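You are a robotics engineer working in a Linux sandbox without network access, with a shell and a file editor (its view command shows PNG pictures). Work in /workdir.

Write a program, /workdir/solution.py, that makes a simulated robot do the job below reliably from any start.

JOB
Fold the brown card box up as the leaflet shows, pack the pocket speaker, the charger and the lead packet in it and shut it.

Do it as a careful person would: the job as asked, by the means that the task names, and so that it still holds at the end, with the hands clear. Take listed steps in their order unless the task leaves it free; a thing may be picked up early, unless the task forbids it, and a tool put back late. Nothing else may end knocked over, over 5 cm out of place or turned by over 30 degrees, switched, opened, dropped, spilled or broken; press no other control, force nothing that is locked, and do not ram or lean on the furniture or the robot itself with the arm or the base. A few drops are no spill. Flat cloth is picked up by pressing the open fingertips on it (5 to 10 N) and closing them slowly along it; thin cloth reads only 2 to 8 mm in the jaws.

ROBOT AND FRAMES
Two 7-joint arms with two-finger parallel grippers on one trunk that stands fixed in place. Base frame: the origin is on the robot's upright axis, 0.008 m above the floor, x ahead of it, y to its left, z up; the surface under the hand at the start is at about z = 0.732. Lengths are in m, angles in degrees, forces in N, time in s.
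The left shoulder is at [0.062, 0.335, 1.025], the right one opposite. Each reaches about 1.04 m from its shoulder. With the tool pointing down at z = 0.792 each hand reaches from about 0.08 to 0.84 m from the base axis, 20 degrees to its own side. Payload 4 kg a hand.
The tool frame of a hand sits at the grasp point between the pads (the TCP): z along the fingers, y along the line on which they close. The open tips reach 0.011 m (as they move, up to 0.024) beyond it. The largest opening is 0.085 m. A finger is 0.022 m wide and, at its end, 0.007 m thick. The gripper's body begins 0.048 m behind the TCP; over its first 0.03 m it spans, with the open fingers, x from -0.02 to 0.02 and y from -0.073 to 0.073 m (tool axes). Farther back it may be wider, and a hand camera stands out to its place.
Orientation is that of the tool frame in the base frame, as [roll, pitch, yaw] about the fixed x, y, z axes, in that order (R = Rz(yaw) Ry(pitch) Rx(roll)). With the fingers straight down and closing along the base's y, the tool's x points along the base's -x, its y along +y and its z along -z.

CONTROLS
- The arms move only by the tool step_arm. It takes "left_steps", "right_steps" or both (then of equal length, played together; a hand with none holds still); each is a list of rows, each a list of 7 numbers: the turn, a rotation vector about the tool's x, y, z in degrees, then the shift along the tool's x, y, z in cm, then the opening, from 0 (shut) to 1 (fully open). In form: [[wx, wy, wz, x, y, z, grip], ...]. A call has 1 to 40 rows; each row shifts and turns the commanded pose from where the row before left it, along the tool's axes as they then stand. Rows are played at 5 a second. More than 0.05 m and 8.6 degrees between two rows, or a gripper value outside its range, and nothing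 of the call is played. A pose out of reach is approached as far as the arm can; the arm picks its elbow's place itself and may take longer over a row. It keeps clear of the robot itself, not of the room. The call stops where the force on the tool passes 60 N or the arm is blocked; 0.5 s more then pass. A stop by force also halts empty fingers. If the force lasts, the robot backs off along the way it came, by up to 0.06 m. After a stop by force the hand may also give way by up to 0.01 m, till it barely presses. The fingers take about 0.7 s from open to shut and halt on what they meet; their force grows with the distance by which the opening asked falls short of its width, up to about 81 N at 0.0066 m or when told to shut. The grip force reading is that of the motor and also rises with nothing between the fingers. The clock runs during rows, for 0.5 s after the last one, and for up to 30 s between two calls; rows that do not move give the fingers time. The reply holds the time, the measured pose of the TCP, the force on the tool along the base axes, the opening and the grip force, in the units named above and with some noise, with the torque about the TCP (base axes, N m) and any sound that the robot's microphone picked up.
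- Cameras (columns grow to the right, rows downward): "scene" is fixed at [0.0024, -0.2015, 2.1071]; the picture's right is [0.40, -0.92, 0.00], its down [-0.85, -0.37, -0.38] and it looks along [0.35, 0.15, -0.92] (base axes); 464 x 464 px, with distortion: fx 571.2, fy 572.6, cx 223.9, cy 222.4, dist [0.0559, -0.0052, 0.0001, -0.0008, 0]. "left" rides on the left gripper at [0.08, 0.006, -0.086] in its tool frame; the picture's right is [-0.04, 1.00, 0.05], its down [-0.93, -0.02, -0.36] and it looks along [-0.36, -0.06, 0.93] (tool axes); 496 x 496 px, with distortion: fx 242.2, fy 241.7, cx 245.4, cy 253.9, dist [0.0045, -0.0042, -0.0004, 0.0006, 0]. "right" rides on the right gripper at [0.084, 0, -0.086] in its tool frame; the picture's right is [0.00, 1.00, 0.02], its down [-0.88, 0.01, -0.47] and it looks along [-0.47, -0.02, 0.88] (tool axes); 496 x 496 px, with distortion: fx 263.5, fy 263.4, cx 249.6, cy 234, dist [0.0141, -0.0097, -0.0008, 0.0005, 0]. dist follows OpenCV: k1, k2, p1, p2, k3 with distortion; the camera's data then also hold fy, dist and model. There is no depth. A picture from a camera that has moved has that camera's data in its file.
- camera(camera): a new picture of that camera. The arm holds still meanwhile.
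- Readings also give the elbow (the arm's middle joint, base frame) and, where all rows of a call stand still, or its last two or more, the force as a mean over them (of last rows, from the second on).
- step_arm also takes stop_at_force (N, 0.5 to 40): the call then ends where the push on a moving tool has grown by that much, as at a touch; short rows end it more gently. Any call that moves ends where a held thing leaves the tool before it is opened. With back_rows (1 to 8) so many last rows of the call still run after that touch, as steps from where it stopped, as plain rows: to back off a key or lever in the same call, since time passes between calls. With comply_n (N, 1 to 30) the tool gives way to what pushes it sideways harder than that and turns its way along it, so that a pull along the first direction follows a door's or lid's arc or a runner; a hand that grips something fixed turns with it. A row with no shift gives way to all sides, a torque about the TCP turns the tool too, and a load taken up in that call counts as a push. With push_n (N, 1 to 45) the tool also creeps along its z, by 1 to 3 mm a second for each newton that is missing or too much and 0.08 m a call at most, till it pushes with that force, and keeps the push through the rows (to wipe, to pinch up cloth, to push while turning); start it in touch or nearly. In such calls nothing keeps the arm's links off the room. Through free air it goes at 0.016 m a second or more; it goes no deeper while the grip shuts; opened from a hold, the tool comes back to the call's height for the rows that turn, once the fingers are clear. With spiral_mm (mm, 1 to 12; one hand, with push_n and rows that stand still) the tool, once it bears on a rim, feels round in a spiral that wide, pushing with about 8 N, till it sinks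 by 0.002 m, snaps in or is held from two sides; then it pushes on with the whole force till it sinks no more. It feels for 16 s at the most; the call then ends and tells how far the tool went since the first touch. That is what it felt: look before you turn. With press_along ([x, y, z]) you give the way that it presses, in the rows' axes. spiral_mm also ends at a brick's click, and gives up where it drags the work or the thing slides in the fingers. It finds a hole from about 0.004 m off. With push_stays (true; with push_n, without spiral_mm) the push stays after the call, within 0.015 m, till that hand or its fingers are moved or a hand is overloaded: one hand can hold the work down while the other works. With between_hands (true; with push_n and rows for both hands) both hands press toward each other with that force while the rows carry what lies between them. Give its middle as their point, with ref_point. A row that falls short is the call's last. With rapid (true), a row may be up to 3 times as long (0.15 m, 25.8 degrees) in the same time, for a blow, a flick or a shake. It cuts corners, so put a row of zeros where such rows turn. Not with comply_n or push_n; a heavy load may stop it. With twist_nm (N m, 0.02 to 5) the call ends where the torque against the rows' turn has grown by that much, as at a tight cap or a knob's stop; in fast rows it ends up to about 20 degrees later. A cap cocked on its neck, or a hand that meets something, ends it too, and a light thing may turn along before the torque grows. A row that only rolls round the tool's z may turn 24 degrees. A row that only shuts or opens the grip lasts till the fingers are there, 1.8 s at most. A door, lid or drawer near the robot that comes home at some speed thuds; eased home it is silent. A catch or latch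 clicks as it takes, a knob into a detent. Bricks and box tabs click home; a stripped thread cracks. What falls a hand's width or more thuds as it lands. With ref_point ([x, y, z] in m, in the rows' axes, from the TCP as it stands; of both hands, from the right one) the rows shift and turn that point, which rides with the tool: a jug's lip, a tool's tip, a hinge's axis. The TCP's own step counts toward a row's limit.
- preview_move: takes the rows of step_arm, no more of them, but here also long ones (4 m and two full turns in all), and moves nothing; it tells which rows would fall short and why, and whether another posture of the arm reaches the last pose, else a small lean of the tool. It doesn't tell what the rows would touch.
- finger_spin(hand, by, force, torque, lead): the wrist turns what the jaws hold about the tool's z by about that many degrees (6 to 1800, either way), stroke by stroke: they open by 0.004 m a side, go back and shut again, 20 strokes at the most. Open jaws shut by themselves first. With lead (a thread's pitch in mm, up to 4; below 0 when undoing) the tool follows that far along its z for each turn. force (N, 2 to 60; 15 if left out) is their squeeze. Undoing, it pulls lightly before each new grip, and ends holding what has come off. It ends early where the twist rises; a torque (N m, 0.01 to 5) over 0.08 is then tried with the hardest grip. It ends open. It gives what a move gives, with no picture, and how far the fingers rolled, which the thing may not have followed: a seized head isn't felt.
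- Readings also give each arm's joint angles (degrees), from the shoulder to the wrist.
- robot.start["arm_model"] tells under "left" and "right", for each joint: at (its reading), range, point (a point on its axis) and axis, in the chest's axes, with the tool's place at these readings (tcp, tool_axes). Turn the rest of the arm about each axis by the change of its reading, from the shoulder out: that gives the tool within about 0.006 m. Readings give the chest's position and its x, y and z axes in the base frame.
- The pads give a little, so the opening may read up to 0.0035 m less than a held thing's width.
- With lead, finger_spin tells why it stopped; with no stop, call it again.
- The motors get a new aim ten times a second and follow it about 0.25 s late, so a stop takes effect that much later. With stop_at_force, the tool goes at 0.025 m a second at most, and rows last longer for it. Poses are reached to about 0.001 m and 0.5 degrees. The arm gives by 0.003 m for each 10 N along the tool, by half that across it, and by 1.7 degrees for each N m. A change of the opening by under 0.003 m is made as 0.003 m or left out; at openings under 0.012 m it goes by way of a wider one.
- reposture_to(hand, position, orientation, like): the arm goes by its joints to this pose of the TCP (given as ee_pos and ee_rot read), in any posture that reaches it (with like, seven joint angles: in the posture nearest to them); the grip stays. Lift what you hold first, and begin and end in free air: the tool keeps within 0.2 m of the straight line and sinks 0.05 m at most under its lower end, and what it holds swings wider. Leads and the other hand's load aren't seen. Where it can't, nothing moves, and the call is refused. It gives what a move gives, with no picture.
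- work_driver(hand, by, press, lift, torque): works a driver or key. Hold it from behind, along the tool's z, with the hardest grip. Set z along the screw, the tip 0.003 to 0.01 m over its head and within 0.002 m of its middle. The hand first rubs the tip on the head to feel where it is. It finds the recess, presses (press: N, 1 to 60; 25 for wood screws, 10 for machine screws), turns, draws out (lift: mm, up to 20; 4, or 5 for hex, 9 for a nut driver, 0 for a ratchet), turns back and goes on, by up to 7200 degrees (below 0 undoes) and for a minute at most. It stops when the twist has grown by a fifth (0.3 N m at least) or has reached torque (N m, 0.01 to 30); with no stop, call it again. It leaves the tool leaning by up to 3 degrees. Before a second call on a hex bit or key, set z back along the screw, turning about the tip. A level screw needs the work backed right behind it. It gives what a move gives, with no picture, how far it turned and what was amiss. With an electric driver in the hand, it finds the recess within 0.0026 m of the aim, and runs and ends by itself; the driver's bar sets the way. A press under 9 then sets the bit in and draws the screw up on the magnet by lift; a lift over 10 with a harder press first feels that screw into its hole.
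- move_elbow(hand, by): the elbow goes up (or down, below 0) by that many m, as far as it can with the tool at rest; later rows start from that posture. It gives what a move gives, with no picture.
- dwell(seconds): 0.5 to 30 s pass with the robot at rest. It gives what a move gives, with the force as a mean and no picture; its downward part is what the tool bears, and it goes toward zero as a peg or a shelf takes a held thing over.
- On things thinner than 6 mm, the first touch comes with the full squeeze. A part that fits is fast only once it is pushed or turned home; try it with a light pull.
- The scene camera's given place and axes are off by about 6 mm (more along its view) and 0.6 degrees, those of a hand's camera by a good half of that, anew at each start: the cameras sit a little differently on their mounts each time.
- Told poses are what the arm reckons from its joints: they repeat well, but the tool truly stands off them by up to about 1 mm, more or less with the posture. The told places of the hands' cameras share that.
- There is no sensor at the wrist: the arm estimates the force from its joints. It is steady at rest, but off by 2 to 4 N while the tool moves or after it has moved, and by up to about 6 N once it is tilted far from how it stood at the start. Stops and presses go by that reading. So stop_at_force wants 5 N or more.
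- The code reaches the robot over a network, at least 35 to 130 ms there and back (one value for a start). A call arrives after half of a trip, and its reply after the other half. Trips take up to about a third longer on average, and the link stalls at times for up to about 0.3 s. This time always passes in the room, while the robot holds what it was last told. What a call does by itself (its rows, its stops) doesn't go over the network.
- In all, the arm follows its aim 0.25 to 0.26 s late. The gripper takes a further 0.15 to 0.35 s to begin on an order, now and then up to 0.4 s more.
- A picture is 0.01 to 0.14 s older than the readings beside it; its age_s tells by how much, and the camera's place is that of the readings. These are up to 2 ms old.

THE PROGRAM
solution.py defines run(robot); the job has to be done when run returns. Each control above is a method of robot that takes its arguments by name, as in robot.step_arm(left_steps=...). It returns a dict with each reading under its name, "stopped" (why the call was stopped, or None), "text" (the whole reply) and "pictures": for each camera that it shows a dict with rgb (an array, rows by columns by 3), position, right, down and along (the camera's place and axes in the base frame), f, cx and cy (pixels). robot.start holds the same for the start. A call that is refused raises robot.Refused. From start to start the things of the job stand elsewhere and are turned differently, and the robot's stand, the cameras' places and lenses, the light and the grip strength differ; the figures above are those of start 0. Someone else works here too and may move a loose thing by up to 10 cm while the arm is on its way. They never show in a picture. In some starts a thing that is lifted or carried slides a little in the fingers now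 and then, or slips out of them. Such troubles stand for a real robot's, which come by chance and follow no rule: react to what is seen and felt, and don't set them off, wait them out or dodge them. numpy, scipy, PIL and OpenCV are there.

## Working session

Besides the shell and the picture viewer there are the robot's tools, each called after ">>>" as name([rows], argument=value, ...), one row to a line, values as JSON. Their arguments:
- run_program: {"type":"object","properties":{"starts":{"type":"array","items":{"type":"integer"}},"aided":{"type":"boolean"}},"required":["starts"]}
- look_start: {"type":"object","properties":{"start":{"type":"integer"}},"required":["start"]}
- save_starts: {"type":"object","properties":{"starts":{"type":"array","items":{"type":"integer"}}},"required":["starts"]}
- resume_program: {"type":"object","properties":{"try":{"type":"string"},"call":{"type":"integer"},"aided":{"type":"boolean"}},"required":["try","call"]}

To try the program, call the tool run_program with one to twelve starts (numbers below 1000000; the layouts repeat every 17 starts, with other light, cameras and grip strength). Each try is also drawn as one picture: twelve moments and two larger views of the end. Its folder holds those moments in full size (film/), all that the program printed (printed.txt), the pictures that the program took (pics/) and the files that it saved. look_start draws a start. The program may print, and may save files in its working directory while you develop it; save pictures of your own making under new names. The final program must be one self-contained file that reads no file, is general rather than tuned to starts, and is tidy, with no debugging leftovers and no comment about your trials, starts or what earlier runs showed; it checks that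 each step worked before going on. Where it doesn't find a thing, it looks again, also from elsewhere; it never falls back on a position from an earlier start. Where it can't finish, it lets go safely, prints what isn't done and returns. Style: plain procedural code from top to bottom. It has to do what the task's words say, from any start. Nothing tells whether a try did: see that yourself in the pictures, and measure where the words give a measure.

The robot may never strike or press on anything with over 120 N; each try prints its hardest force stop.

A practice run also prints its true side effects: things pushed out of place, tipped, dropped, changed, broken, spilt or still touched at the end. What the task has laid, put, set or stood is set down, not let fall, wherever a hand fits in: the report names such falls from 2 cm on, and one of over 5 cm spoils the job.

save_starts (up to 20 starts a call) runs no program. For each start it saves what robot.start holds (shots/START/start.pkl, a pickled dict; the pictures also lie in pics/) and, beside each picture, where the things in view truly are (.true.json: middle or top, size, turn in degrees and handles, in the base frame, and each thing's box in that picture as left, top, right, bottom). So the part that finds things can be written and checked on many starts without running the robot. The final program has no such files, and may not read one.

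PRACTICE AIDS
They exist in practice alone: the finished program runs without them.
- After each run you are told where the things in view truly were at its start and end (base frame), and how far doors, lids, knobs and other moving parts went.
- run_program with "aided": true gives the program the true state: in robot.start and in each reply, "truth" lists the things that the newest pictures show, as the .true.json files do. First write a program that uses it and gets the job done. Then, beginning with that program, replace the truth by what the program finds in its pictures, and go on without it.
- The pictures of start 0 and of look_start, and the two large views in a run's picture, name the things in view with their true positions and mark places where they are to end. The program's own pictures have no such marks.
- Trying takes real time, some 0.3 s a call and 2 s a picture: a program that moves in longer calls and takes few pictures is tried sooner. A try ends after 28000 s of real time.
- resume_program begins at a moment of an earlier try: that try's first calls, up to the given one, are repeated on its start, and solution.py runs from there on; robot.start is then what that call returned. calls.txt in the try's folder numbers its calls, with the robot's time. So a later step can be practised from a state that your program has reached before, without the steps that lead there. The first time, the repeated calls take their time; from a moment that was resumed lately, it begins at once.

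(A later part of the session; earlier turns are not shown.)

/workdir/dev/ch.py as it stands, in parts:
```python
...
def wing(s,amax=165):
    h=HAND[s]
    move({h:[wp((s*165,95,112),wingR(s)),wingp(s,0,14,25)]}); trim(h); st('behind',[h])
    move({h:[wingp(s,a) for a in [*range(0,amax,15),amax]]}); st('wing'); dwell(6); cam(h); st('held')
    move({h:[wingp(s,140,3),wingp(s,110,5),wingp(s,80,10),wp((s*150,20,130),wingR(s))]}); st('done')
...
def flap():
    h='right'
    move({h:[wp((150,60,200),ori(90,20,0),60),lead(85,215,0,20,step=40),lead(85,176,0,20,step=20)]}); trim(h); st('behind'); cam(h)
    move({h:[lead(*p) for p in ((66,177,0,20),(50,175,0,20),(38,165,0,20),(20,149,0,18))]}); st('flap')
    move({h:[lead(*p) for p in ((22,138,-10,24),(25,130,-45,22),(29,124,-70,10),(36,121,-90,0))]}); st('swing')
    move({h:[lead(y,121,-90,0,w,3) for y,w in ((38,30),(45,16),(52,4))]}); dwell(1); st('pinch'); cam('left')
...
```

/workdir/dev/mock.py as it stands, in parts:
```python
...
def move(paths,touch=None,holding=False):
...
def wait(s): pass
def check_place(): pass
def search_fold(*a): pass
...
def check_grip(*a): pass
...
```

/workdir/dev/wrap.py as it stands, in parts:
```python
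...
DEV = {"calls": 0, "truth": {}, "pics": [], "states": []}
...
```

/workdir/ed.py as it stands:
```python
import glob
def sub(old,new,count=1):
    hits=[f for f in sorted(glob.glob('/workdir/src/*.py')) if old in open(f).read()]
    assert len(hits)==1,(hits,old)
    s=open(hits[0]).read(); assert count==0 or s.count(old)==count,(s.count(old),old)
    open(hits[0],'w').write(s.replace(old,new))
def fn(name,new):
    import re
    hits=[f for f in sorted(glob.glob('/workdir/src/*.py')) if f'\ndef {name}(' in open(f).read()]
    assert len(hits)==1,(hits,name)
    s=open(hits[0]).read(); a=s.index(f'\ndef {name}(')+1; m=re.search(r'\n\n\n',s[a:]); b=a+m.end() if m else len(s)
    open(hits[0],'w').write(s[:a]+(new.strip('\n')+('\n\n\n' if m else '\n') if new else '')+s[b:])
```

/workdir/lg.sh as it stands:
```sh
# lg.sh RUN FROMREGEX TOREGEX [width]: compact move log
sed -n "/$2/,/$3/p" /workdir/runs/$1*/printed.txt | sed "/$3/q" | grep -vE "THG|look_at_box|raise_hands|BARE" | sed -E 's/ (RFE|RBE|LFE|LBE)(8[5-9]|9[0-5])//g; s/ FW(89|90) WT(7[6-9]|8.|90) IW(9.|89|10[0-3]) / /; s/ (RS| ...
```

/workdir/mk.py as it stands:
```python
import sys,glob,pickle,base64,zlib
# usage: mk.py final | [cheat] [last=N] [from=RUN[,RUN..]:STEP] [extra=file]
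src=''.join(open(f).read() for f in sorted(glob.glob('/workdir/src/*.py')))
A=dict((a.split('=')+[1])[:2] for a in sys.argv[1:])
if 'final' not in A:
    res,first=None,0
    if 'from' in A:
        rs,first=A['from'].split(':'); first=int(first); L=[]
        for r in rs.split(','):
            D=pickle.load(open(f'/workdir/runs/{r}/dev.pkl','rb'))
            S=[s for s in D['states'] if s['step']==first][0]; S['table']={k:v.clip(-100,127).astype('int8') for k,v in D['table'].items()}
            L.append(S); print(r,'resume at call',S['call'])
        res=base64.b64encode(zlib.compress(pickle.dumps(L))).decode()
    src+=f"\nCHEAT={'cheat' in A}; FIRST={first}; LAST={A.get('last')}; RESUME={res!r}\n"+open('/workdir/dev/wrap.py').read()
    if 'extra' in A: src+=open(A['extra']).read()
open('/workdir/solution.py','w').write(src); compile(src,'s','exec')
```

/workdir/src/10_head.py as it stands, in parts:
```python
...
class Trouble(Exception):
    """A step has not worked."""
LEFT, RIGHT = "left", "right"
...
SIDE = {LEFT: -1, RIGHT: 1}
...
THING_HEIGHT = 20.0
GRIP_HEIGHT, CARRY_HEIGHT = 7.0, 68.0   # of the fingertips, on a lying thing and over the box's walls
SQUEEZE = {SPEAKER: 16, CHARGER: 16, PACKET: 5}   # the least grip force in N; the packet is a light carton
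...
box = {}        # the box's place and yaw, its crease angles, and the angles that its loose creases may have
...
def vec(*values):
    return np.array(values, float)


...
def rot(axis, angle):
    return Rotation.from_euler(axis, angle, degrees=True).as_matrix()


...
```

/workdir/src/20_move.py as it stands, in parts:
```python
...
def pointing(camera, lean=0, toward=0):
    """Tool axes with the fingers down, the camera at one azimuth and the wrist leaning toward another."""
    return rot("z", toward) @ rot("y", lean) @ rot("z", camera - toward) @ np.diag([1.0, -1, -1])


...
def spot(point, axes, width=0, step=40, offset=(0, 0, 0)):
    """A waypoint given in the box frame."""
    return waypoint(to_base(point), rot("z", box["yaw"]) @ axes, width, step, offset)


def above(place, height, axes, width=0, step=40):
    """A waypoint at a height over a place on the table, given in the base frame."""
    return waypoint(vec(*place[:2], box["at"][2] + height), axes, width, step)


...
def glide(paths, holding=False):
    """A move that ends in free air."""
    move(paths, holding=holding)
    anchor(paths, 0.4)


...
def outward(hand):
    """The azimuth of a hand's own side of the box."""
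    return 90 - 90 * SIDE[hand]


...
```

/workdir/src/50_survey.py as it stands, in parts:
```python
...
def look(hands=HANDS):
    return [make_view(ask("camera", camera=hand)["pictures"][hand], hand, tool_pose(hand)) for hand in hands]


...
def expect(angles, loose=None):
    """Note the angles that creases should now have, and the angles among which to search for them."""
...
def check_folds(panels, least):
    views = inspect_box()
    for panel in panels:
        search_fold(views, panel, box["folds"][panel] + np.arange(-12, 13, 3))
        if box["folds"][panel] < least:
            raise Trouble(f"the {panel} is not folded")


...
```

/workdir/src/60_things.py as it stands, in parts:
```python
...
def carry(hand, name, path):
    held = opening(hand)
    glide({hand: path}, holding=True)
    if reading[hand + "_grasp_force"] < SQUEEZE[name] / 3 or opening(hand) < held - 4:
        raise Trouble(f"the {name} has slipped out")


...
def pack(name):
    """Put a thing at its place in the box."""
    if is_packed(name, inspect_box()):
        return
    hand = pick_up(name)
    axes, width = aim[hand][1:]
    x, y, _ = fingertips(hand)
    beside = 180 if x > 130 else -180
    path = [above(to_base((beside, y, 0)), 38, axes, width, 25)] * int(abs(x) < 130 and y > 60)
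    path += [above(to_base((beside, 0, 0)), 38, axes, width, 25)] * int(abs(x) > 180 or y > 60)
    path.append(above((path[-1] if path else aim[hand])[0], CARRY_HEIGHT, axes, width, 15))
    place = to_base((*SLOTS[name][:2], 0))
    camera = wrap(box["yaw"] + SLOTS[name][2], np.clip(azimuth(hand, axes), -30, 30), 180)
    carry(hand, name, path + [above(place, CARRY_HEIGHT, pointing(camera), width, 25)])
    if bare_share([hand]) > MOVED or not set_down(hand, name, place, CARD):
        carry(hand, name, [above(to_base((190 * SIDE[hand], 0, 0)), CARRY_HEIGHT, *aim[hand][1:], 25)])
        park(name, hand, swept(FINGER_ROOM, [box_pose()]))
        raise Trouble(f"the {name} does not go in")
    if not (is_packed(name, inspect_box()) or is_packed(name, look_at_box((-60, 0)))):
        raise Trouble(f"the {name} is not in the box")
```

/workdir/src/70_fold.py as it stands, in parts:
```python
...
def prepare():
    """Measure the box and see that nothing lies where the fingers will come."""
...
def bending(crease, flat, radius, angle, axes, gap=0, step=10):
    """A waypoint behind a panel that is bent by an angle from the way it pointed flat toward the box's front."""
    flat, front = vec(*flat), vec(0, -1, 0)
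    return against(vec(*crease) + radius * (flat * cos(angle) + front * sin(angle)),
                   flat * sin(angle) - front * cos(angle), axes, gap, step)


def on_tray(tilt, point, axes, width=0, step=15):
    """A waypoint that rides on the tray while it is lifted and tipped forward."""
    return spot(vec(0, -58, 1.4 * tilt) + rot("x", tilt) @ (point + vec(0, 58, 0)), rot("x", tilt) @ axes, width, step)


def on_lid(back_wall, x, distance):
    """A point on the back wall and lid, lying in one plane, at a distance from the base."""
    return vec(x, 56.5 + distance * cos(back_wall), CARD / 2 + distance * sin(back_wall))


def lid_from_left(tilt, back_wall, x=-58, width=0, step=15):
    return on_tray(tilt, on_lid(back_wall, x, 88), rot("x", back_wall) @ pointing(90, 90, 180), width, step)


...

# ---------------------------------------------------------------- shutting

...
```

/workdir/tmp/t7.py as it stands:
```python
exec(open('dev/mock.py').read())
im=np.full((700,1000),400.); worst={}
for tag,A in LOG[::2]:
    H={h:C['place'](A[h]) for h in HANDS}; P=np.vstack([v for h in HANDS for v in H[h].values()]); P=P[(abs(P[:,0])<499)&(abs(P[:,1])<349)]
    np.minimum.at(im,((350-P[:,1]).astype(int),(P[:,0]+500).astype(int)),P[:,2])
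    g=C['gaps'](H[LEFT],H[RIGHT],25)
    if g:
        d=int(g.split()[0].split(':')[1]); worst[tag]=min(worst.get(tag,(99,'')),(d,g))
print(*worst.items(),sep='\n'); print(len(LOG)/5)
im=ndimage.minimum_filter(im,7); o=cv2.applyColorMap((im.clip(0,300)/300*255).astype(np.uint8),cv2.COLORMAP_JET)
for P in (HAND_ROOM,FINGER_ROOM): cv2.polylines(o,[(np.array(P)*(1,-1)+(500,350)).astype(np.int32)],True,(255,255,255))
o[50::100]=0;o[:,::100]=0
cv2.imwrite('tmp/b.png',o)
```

>>> resume_program(try="052_start46", call=189, aided=true)

```text
start 46: the program ran to its end; ended at 434 s after 42 calls; force stops 0; side effects: speaker box lid is still touched; speaker box flap is still touched; picture: runs/053_start46/film.png
truly, at the start (base frame, m): brown card box middle [0.401, 0.016, 0.75], turned -92.0 degrees; pocket speaker middle [0.557, 0.189, 0.759], turned 122.0 degrees; brown card box inside top [0.403, 0.016, 0.751], turned -92.0 degrees; charger middle [0.687, 0.013, 0.759], turned 120.0 degrees; lead packet middle [0.315, -0.213, 0.758], turned -29.0 degrees; brown card box left back ear middle [0.483, 0.123, 0.75], turned to 0.0 degrees (shut 90.0, open 0.0); brown card box left side middle [0.405, 0.126, 0.75], turned to 0.0 degrees (shut 90.0, open 0.0); brown card box left lid wing middle [0.56, 0.109, 0.75], turned to 0.0 degrees (shut 90.0, open 0.0); brown card box left front ear middle [0.323, 0.128, 0.75], turned to -0.0 degrees (shut 90.0, open 0.0); brown card box right back ear middle [0.476, -0.095, 0.75], turned to 0.0 degrees (shut 90.0, open 0.0); brown card box right lid wing middle [0.553, -0.087, 0.75], turned to 0.0 degrees (shut 90.0, open 0.0); brown card box back wall middle [0.48, 0.014, 0.75], turned to -0.0 degrees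 (shut 90.0, open 0.0); brown card box right side middle [0.397, -0.093, 0.75], turned to 0.0 degrees (shut 90.0, open 0.0); brown card box lid middle [0.554, 0.011, 0.75], turned to -0.0 degrees (shut 90.0, open 0.0); leaflet middle [0.61, -0.479, 0.881], turned -104.0 degrees; brown card box lid flap middle [0.624, 0.009, 0.75], turned to 0.0 degrees (shut 90.0, open 0.0)
truly, at the end (base frame, m): brown card box middle [0.468, 0.059, 0.751], turned -88.0 degrees; pocket speaker middle [0.571, 0.279, 0.759], turned 122.0 degrees; brown card box inside top [0.469, 0.059, 0.752], turned -88.0 degrees; charger middle [0.721, 0.233, 0.759], turned 119.0 degrees; lead packet middle [0.315, -0.213, 0.758], turned -29.0 degrees; brown card box lid flap middle [0.533, 0.061, 0.916], turned to 0.6 degrees (shut 90.0, open 0.0); brown card box lid middle [0.533, 0.061, 0.847], turned to 9.5 degrees (shut 90.0, open 0.0); brown card box right lid wing middle [0.536, -0.037, 0.849], turned to -1.2 degrees (shut 90.0, open 0.0); brown card box left lid wing middle [0.517, 0.154, 0.85], turned to 47.1 degrees (shut 90.0, open 0.0); brown card box right back ear middle [0.523, 0.0, 0.774], turned to 88.7 degrees (shut 90.0, open 0.0); brown card box back wall middle [0.528, 0.061, 0.773], turned to 79.5 degrees (shut 90.0, open 0.0); brown card box left side middle [0.464, 0.146, 0.773], turned to 88.9 degrees (shut 90.0, open 0.0); brown card box right side middle [0.471, -0.028, 0.773], turned to 88.9 degrees (shut 90.0, open 0.0); brown card box left back ear middle [0.519, 0.122, 0.774], turned to 89.0 degrees (shut 90.0, open 0.0); brown card box wall top middle [0.414, 0.057, 0.796], turned to 80.6 degrees (shut 90.0, open 0.0); brown card box inner wall middle [0.418,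 0.057, 0.774], turned to 98.4 degrees (shut 90.0, open 0.0)
truly, parts that move: brown card box left back ear turns from 90 (shut) to 0 (open) degrees: 0 at the start, -3.5 to 152.1 on the way, 89 at the end; brown card box left side turns from 90 (shut) to 0 (open) degrees: 0 at the start, 0 to 136.1 on the way, 88.9 at the end; brown card box left lid wing turns from 90 (shut) to 0 (open) degrees: 0 at the start, -0.3 to 96.1 on the way, 47.1 at the end; brown card box left front ear turns from 90 (shut) to 0 (open) degrees: -0 at the start, -3.5 to 153 on the way, 89.6 at the end; brown card box right back ear turns from 90 (shut) to 0 (open) degrees: 0 at the start, -0.8 to 150.8 on the way, 88.7 at the end; brown card box right lid wing turns from 90 (shut) to 0 (open) degrees: 0 at the start, -1.2 to 13.9 on the way, -1.2 at the end; brown card box back wall turns from 90 (shut) to 0 (open) degrees: -0 at the start, -0.4 to 87.4 on the way, 79.5 at the end; brown card box right side turns from 90 (shut) to 0 (open) degrees: 0 at the start, 0 to 134.6 on the way, 88.9 at the end
```

```bash
cd /workdir && ./lg.sh 053 "fold_wing" "Traceback" 220
```

```text
204 403 fold:1543 R[110 85 110] e[0 -1 0] F[2 -3 -3] w0.0/25 | BW82 LID8 err[-0.6 -5.4 -0.1 -0.2]
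205 404 fold:1545 R[111 70 111] e[-1 0 0] F[2 -2 -1] w0.0/25 L[-58 56 90] e[1 0 0] F[1 -1 1] w2.9/27 | BW82 LID8 RW2 err[-0.6 -6.4 0.9 -0.2]
206 405 fold:1545 R[112 63 108] e[0 0 -1] F[2 -1 -3] w0.0/26 L[-58 56 90] e[0 0 0] F[1 -2 2] w2.9/27 | BW82 LID8 RW7 LW1 err[-0.7 -8.4 -0.1 -1.2]
207 406 fold:1545 R[112 57 107] e[-1 -1 0] F[3 0 0] w0.0/25 L[-58 55 89] e[1 1 0] F[1 -3 1] w3.2/27 | BW82 LID8 RW12 LW2 err[-2.8 -9.3 -0.1 -2.2]
209 407 fold:1545 R[110 52 107] e[-3 -2 -1] F[3 1 -2] w0.0/26 L[-59 55 89] e[2 1 0] F[-1 -3 0] w3.2/28 | BW82 LID8 RW14 LW3 err[-4.8 -11.2 -0.1 -3.2]
210 408 fold:1545 R[106 47 105] e[-3 -2 0] F[5 0 -1] w0.0/26 L[-60 55 89] e[2 1 0] F[-3 -3 1] w4.0/28 | BW82 LID8 RW14 LW5 err[-7.9 -13.1 -0.1 -5.2]
212 409 fold:1545 R[101 43 104] e[-3 -3 0] F[7 0 -1] w0.0/26 L[-60 55 90] e[2 1 0] F[-3 -5 1] w4.9/29 | BW82 LID8 RW14 LW7 err[-10.0 -15.0 -0.1 -7.2]
213 410 fold:1545 R[94 34 103] e[-4 -3 -1] F[7 1 -1] w0.0/26 L[-61 55 90] e[3 1 0] F[-4 -4 1] w5.9/31 | BW82 LID8 RW12 LW10 err[-15.1 -18.8 -0.1 -10.2]
214 411 fold:1545 R[86 27 102] e[-4 -3 0] F[7 2 -3] w0.0/26 L[-61 54 90] e[3 1 0] F[-5 -5 1] w7.2/31 | BW82 LID8 RW7 LW13 err[-19.3 -23.7 -0.1 -14.2]
215 412 fold:1547 R[150 20 130] e[0 0 0] F[2 -4 -3] w0.0/26 | BW81 LID9 RW-1 err[0.4 -6.4 -0.1 -0.2]
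216 416 hand:1310 R[35 57 127] e[0 0 0] F[-1 -1 -1] w40.3/0 | BW81 LID9 RW-1 err[0.3 -7.4 -0.1 -0.2]
217 417 hand:1311 R[35 57 127] e[0 0 0] F[-1 -3 -1] w2.9/27 | BW81 LID9 RW-1 err[0.3 -7.4 0.9 -0.2]
219 421 hand:1313 L[-151 57 90] e[1 -1 0] F[1 0 1] w30.1/0 | BW81 LID8 RW-1 err[0.3 -7.4 0.9 -0.2]
220 425 fold:1543 L[-108 84 112] e[0 0 1] F[0 -1 0] w0.0/26 | BW81 LID8 RW-1 err[0.3 -7.4 0.9 -0.2]
221 426 fold:1545 L[-108 70 113] e[0 0 0] F[0 1 0] w0.0/22 R[34 56 127] e[1 0 0] F[1 -3 -1] w2.9/27 | BW81 LID8 RW-1 LW2 err[0.3 -8.4 0.9 -0.2]
222 427 fold:1545 L[-109 63 111] e[0 -1 -1] F[0 2 1] w0.0/22 R[34 55 127] e[1 1 0] F[1 -3 -1] w3.2/27 | BW81 LID8 RW-1 LW7 err[1.2 -9.5 -0.1 0.8]
223 428 fold:1545 L[-109 57 109] e[1 -2 0] F[1 4 3] w0.0/26 R[34 55 126] e[1 1 1] F[0 -4 0] w3.2/27 | BW81 LID8 RW-1 LW12 err[2.2 -11.5 -0.1 1.8]
225 428 fold:1545 L[-108 53 109] e[2 -3 -1] F[-1 5 2] w0.0/22 R[35 55 126] e[0 2 0] F[2 -6 1] w3.6/27 | BW81 LID8 RW-1 LW16 err[4.1 -12.6 -0.1 2.8]
226 429 fold:1545 L[-103 48 109] e[3 -2 -1] F[-3 4 3] w0.0/26 R[37 55 126] e[-2 1 1] F[3 -6 0] w3.6/27 | BW80 LID8 RW-1 LW30 err[6.1 -12.7 -0.1 2.8]
228 430 fold:1545 L[-98 43 108] e[3 -2 -1] F[-3 3 2] w0.0/26 R[38 56 126] e[-2 0 0] F[4 -5 0] w3.6/27 | BW79 LID10 FLA1 RW-1 LW49 err[7.2 -11.7 -0.1 1.8]
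229 431 fold:1545 L[-91 40 107] e[3 -2 0] F[-4 2 3] w0.0/26 R[38 56 126] e[-3 0 0] F[4 -5 0] w3.6/28 | BW78 LID11 FLA1 RW-1 LW68 err[7.1 -12.7 -0.1 1.8]
230 432 fold:1545 L[-79 27 106] e[1 0 0] F[-2 1 0] w0.0/26 R[37 58 127] e[-2 -1 0] F[3 -3 0] w3.2/27 | BW79 LID10 FLA1 RW-1 LW96 err[4.3 -8.6 -0.1 0.8] t1
231 434 fold:1547 L[-150 20 130] e[0 0 0] F[1 1 0] w0.0/26 | BW80 LID10 FLA1 RW-1 LW47 err[0.3 -8.4 0.9 -0.2]
Traceback (most recent call last):
```

```bash
cd /workdir && cat > tmp/e1.py <<'E'
from ed import *
s=open('src/70_fold.py').read()
a=s.index('def lid_from_left('); b=s.index('# ---------------------------------------------------------------- shutting')
s=s[:a]+'''def lid_from_above(hand, x, width=0, z=128, step=30):
    return spot((x, 56.5, z), pointing(outward(hand), 22, outward(hand)), width, step)


def take_lid(hand, x):
    """Pinch the upright lid from above."""
    aside = spot((SIDE[hand] * 140, 30, 215), pointing(outward(hand) + 35 * SIDE[hand], 22, outward(hand)), 40)
    glide({hand: [aside, lid_from_above(hand, x, 40, 215), lid_from_above(hand, x, 40)]})
    move({hand: [lid_from_above(hand, x)]})
    check_grip(hand, 1, "lid")


def on_front_wall(hand, z, width, y=-55):
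    return spot((SIDE[hand] * 45, y, z), pointing(outward(hand), 15, outward(hand)), width)


def take_front_wall(hand):
    aside = spot((SIDE[hand] * 120, -50, 130), pointing(outward(hand) + 20 * SIDE[hand], 25, outward(hand)), 36)
    glide({hand: [aside, on_front_wall(hand, 90, 40, -59), on_front_wall(hand, 18, 40, -59)]})
    move({hand: [on_front_wall(hand, 18, 0, -59), on_front_wall(hand, 18, 0)]})
    check_grip(hand, 3, "front wall")


def leave_front_wall(hand):
    glide({hand: [on_front_wall(hand, 18, 36)] * 3 + [on_front_wall(hand, 100, 36)]})


def raise_back_wall():
    """Tip the tray so that the left hand can take the lid, fold the back wall up and hand the lid to the right hand."""
    def on_wall(tilt, width=0, z=14):
        return on_tray(tilt, vec(28, -53.2, z), pointing(0), width)

    def from_left(tilt, back_wall, x=-58, width=0, step=15):
        return on_tray(tilt, on_lid(back_wall, x, 88), rot("x", back_wall) @ pointing(90, 90, 180), width, step)

    start = box["folds"]["back wall"]
    tilt = np.clip((50 - start) / 2, 0, 20)
    glide({RIGHT: [on_wall(0, 36, 90), on_wall(0, 36)],
           LEFT: [spot((-170, 30, 170), pointing(90, 30, 180), 40), from_left(tilt, start, -150, 40, 40)]})
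    check_place()
    move({RIGHT: [on_wall(0)]})
    check_grip(RIGHT, 3, "front wall")
    move({RIGHT: [on_wall(angle) for angle in np.linspace(0, tilt, 6)]}, holding=True)
    move({LEFT: [from_left(tilt, start, width=40), from_left(tilt, start)]})
    check_grip(LEFT, 1, "lid")
    expect({"back wall": 88}, range(0, 80, 8))
    shares = np.linspace(0, 1, 13)
    move({RIGHT: [on_wall(tilt * (1 - share ** 2)) for share in shares],
          LEFT: [from_left(tilt * (1 - share ** 2), start + (90 - start) * share) for share in shares]}, holding=True)
    wait(3)
    glide({RIGHT: [on_wall(0, 34)] * 3 + [on_wall(0, 34, 84)]})
    take_lid(RIGHT, -8)
    glide({LEFT: [from_left(0, 90, width=30)] * 3 + [from_left(0, 90, -150, 30, 30)]})


def catch_lid():
    """Draw a lid that already stands off the table upright, and pinch it with the right hand."""
    def behind_flap(angle, gap=0, rise=0, step=12):
        return spot(on_lid(angle, 0, 184) + (0, 2 + gap, rise - 28), pointing(0), 50, step, (0, -25, 0))

    start = box["folds"]["back wall"]
    glide({RIGHT: [spot((80, 80, 220), pointing(0), 50), behind_flap(start, 20, 70, 40), behind_flap(start, 20, 3, 20)]})
    take_front_wall(LEFT)
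    expect({"back wall": 88}, range(0, 80, 8))
    move({RIGHT: [behind_flap(angle) for angle in np.linspace(start, 90, 9)]
          + [lid_from_above(RIGHT, -8, 14, step=4), lid_from_above(RIGHT, -8)]})
    check_grip(RIGHT, 1, "lid")
    leave_front_wall(LEFT)


def fold_wing(hand):
    """Sweep a wing of the upright lid forward and nearly flat onto the lid."""
    def on_wing(angle, gap=0, step=10):
        return bending((way * 81.9, 56.5, 112), (way, 0, 0), 27, angle, axes, gap, step)

    way = SIDE[hand]
    axes = rot("x", 12) @ pointing(90, 35, 0) if hand == RIGHT else rot("z", 12) @ pointing(90, 65, 180)
    glide({hand: [spot((way * 165, 50, 112), axes), spot((way * 165, 95, 112), axes), on_wing(0, 14, 25)]})
    expect({hand + " wing": 90}, range(0, 120, 15))
    move({hand: [on_wing(angle) for angle in range(0, 166, 15)]})
    wait(6)
    glide({hand: [on_wing(140, 3), on_wing(110, 5), on_wing(80, 10), spot((way * 150, 20, 130), axes)]})
    search_fold(look(), hand + " wing", range(0, 120, 15))
    print("wing", box["folds"][hand + " wing"])


def pass_lid():
    """Go hand over hand along the lid's top, till the left hand holds it near the right wing."""
    take_lid(LEFT, -52)
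    for hand, start, end in ((RIGHT, -8, 54), (LEFT, -52, 10)):
        move({hand: [lid_from_above(hand, start, 14)] * 3 + [lid_from_above(hand, end, 14, step=15)] * 2
              + [lid_from_above(hand, end)]})
        check_grip(hand, 1, "lid")
    glide({RIGHT: [lid_from_above(RIGHT, 54, 30)] * 3 + [lid_from_above(RIGHT, 160, 30, 150)]})


def fold_flap():
    """Pinch the flap and lay the lid back under it, with the right hand holding the front wall."""
    def on_flap(back_wall, lean, depth=10, width=0, step=12):
        return spot(on_lid(back_wall, -25, 148.2), pointing(180, lean, -90), width, step, (0, 0, depth))

    take_front_wall(RIGHT)
    move({LEFT: [lid_from_above(LEFT, 10, 7)] * 3 + [on_flap(90, 0, width=7)] * 2 + [on_flap(90, 0)]})
    check_grip(LEFT, 1, "flap")
    expect({"back wall": 28}, range(0, 80, 8))
    expect({"flap": 68}, range(0, 120, 10))
    move({LEFT: [on_flap(90 - 80 * share, 38 * share) for share in np.linspace(0, 1, 12)]}, holding=True)
    wait(5)
    move({LEFT: [on_flap(10 + 55 * share, 38 + 2 * share) for share in np.linspace(0, 1, 8)]}, holding=True)
    wait(3)
    glide({LEFT: [on_flap(55, 35), on_flap(55, 35, width=30), on_flap(55, 35, 70, 30, 25)]})
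    leave_front_wall(RIGHT)


def fold_lid():
    """Fold the back wall up, then the lid's two wings and its flap."""
    prepare()
    if box["folds"]["flap"] < 50:
        if box["folds"]["left wing"] < 20:
            raise_back_wall()
        else:
            catch_lid()
        fold_wing(LEFT)
        pass_lid()
        fold_wing(RIGHT)
        fold_flap()
    check_folds(["left wing", "right wing", "flap"], 50)
    expect({"left wing": 90, "right wing": 90, "flap": 68})


'''+s[b:]
open('src/70_fold.py','w').write(s)
sub("GRIP_HEIGHT, CARRY_HEIGHT = 7.0, 68.0","GRIP_HEIGHT, CARRY_HEIGHT = 7.0, 64.0")
sub("    carry(hand, name, path + [above(place, CARRY_HEIGHT, pointing(camera), width, 25)])","    carry(hand, name, path + [above(place, height, pointing(camera), width, 25) for height in (CARRY_HEIGHT,) * 2 + (48,)])")
E
PYTHONPATH=. python3 tmp/e1.py; python3 tmp/t7.py; cat > tmp/x2.py <<'E'

_pass = pass_lid
def pass_lid():
    if not DEV.get('once'):
        DEV['once'] = 1; raise Trouble('test')
    _pass()
E
python3 mk.py from=052_start46:7 last=8 extra=tmp/x2.py
```

```text
052_start46 resume at call 189Traceback (most recent call last):
  File "/workdir/src/20_move.py", line 6, in ask
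    reply = getattr(link["robot"], control)(**arguments)
                    ~~~~^^^^^^^^^
KeyError: 'robot'

During handling of the above exception, another exception occurred:

Traceback (most recent call last):
  File "/workdir/tmp/t7.py", line 1, in <module>
    exec(open('dev/mock.py').read())
    ~~~~^^^^^^^^^^^^^^^^^^^^^^^^^^^^
  File "<string>", line 32, in <module>
  File "/workdir/src/70_fold.py", line 385, in fold_lid
    fold_wing(LEFT)
    ~~~~~~~~~^^^^^^
  File "/workdir/src/70_fold.py", line 345, in fold_wing
    search_fold(look(), hand + " wing", range(0, 120, 15))
                ~~~~^^
  File "/workdir/src/50_survey.py", line 4, in look
    return [make_view(ask("camera", camera=hand)["pictures"][hand], hand, tool_pose(hand)) for hand in hands]
                      ~~~^^^^^^^^^^^^^^^^^^^^^^^
  File "/workdir/src/20_move.py", line 7, in ask
    except link["robot"].Refused as refusal:
           ~~~~^^^^^^^^^
KeyError: 'robot'
```

View /workdir/tmp/b.png

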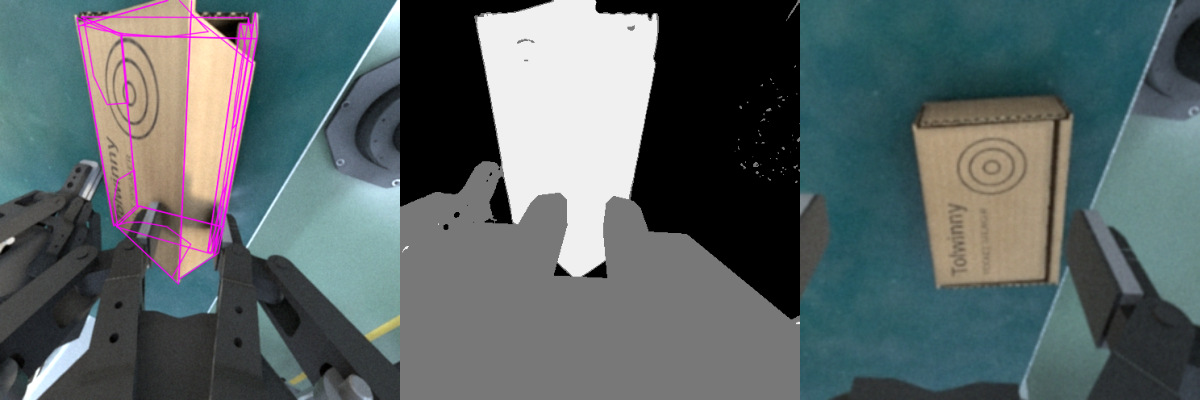

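```bash
cd /workdir && wc -l src/* && cat dev/mock.py && cat tmp/t7.py && cat tmp/x2.py
```

```text
  149 src/10_head.py
  189 src/20_move.py
  198 src/30_see.py
  203 src/40_table.py
  130 src/50_survey.py
  130 src/60_things.py
  459 src/70_fold.py
   38 src/90_run.py
 1496 total
C={}; exec(open('/workdir/dev/col.py').read(),C)
exec(open('/workdir/dev/off.py').read())
box.update(at=vec(0,0,0),yaw=-90.,folds=dict.fromkeys(PANELS,0.),loose={})
C['setbox']((0,0),-90,0)
LOG=[]; TAG=['']
def tool_pose(h): return aim[h]
def move(paths,touch=None,holding=False):
    import inspect as I
    tag=[f.function for f in I.stack() if f.function not in('move','glide')][0]
    for i in range(max(map(len,paths.values()))):
        ends={h:p[min(i,len(p)-1)] for h,p in paths.items()}
        T=stretch({h:aim[h] for h in paths},ends)
        for k in range(len(list(T.values())[0])):
            for h in T: aim[h]=T[h][k]
            LOG.append((tag,dict(aim)))
def wait(s): pass
def check_place(): pass
def search_fold(*a): pass
def deflection(h): return 5
box['clicks']=2
def check_grip(*a): pass
def clear_away(r): return False
def inspect_box():
    raise_hands(CLEAR-60); glide({h:[over_box(h)] for h in HANDS})
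_ft=fingertips
def fingertips(h):
    p=_ft(h)
    if p[2]<0: p[2]=3
    return p+(0,0,11*(abs(p[2]-35)<.1))
for h in HANDS: aim[h]=over_box(h)[:3]
for _,step,*a in JOB[2:]:
    if step is not pack: step(*a)
exec(open('dev/mock.py').read())
im=np.full((700,1000),400.); worst={}
for tag,A in LOG[::2]:
    H={h:C['place'](A[h]) for h in HANDS}; P=np.vstack([v for h in HANDS for v in H[h].values()]); P=P[(abs(P[:,0])<499)&(abs(P[:,1])<349)]
    np.minimum.at(im,((350-P[:,1]).astype(int),(P[:,0]+500).astype(int)),P[:,2])
    g=C['gaps'](H[LEFT],H[RIGHT],25)
    if g:
        d=int(g.split()[0].split(':')[1]); worst[tag]=min(worst.get(tag,(99,'')),(d,g))
print(*worst.items(),sep='\n'); print(len(LOG)/5)
im=ndimage.minimum_filter(im,7); o=cv2.applyColorMap((im.clip(0,300)/300*255).astype(np.uint8),cv2.COLORMAP_JET)
for P in (HAND_ROOM,FINGER_ROOM): cv2.polylines(o,[(np.array(P)*(1,-1)+(500,350)).astype(np.int32)],True,(255,255,255))
o[50::100]=0;o[:,::100]=0
cv2.imwrite('tmp/b.png',o)

_pass = pass_lid
def pass_lid():
    if not DEV.get('once'):
        DEV['once'] = 1; raise Trouble('test')
    _pass()
```

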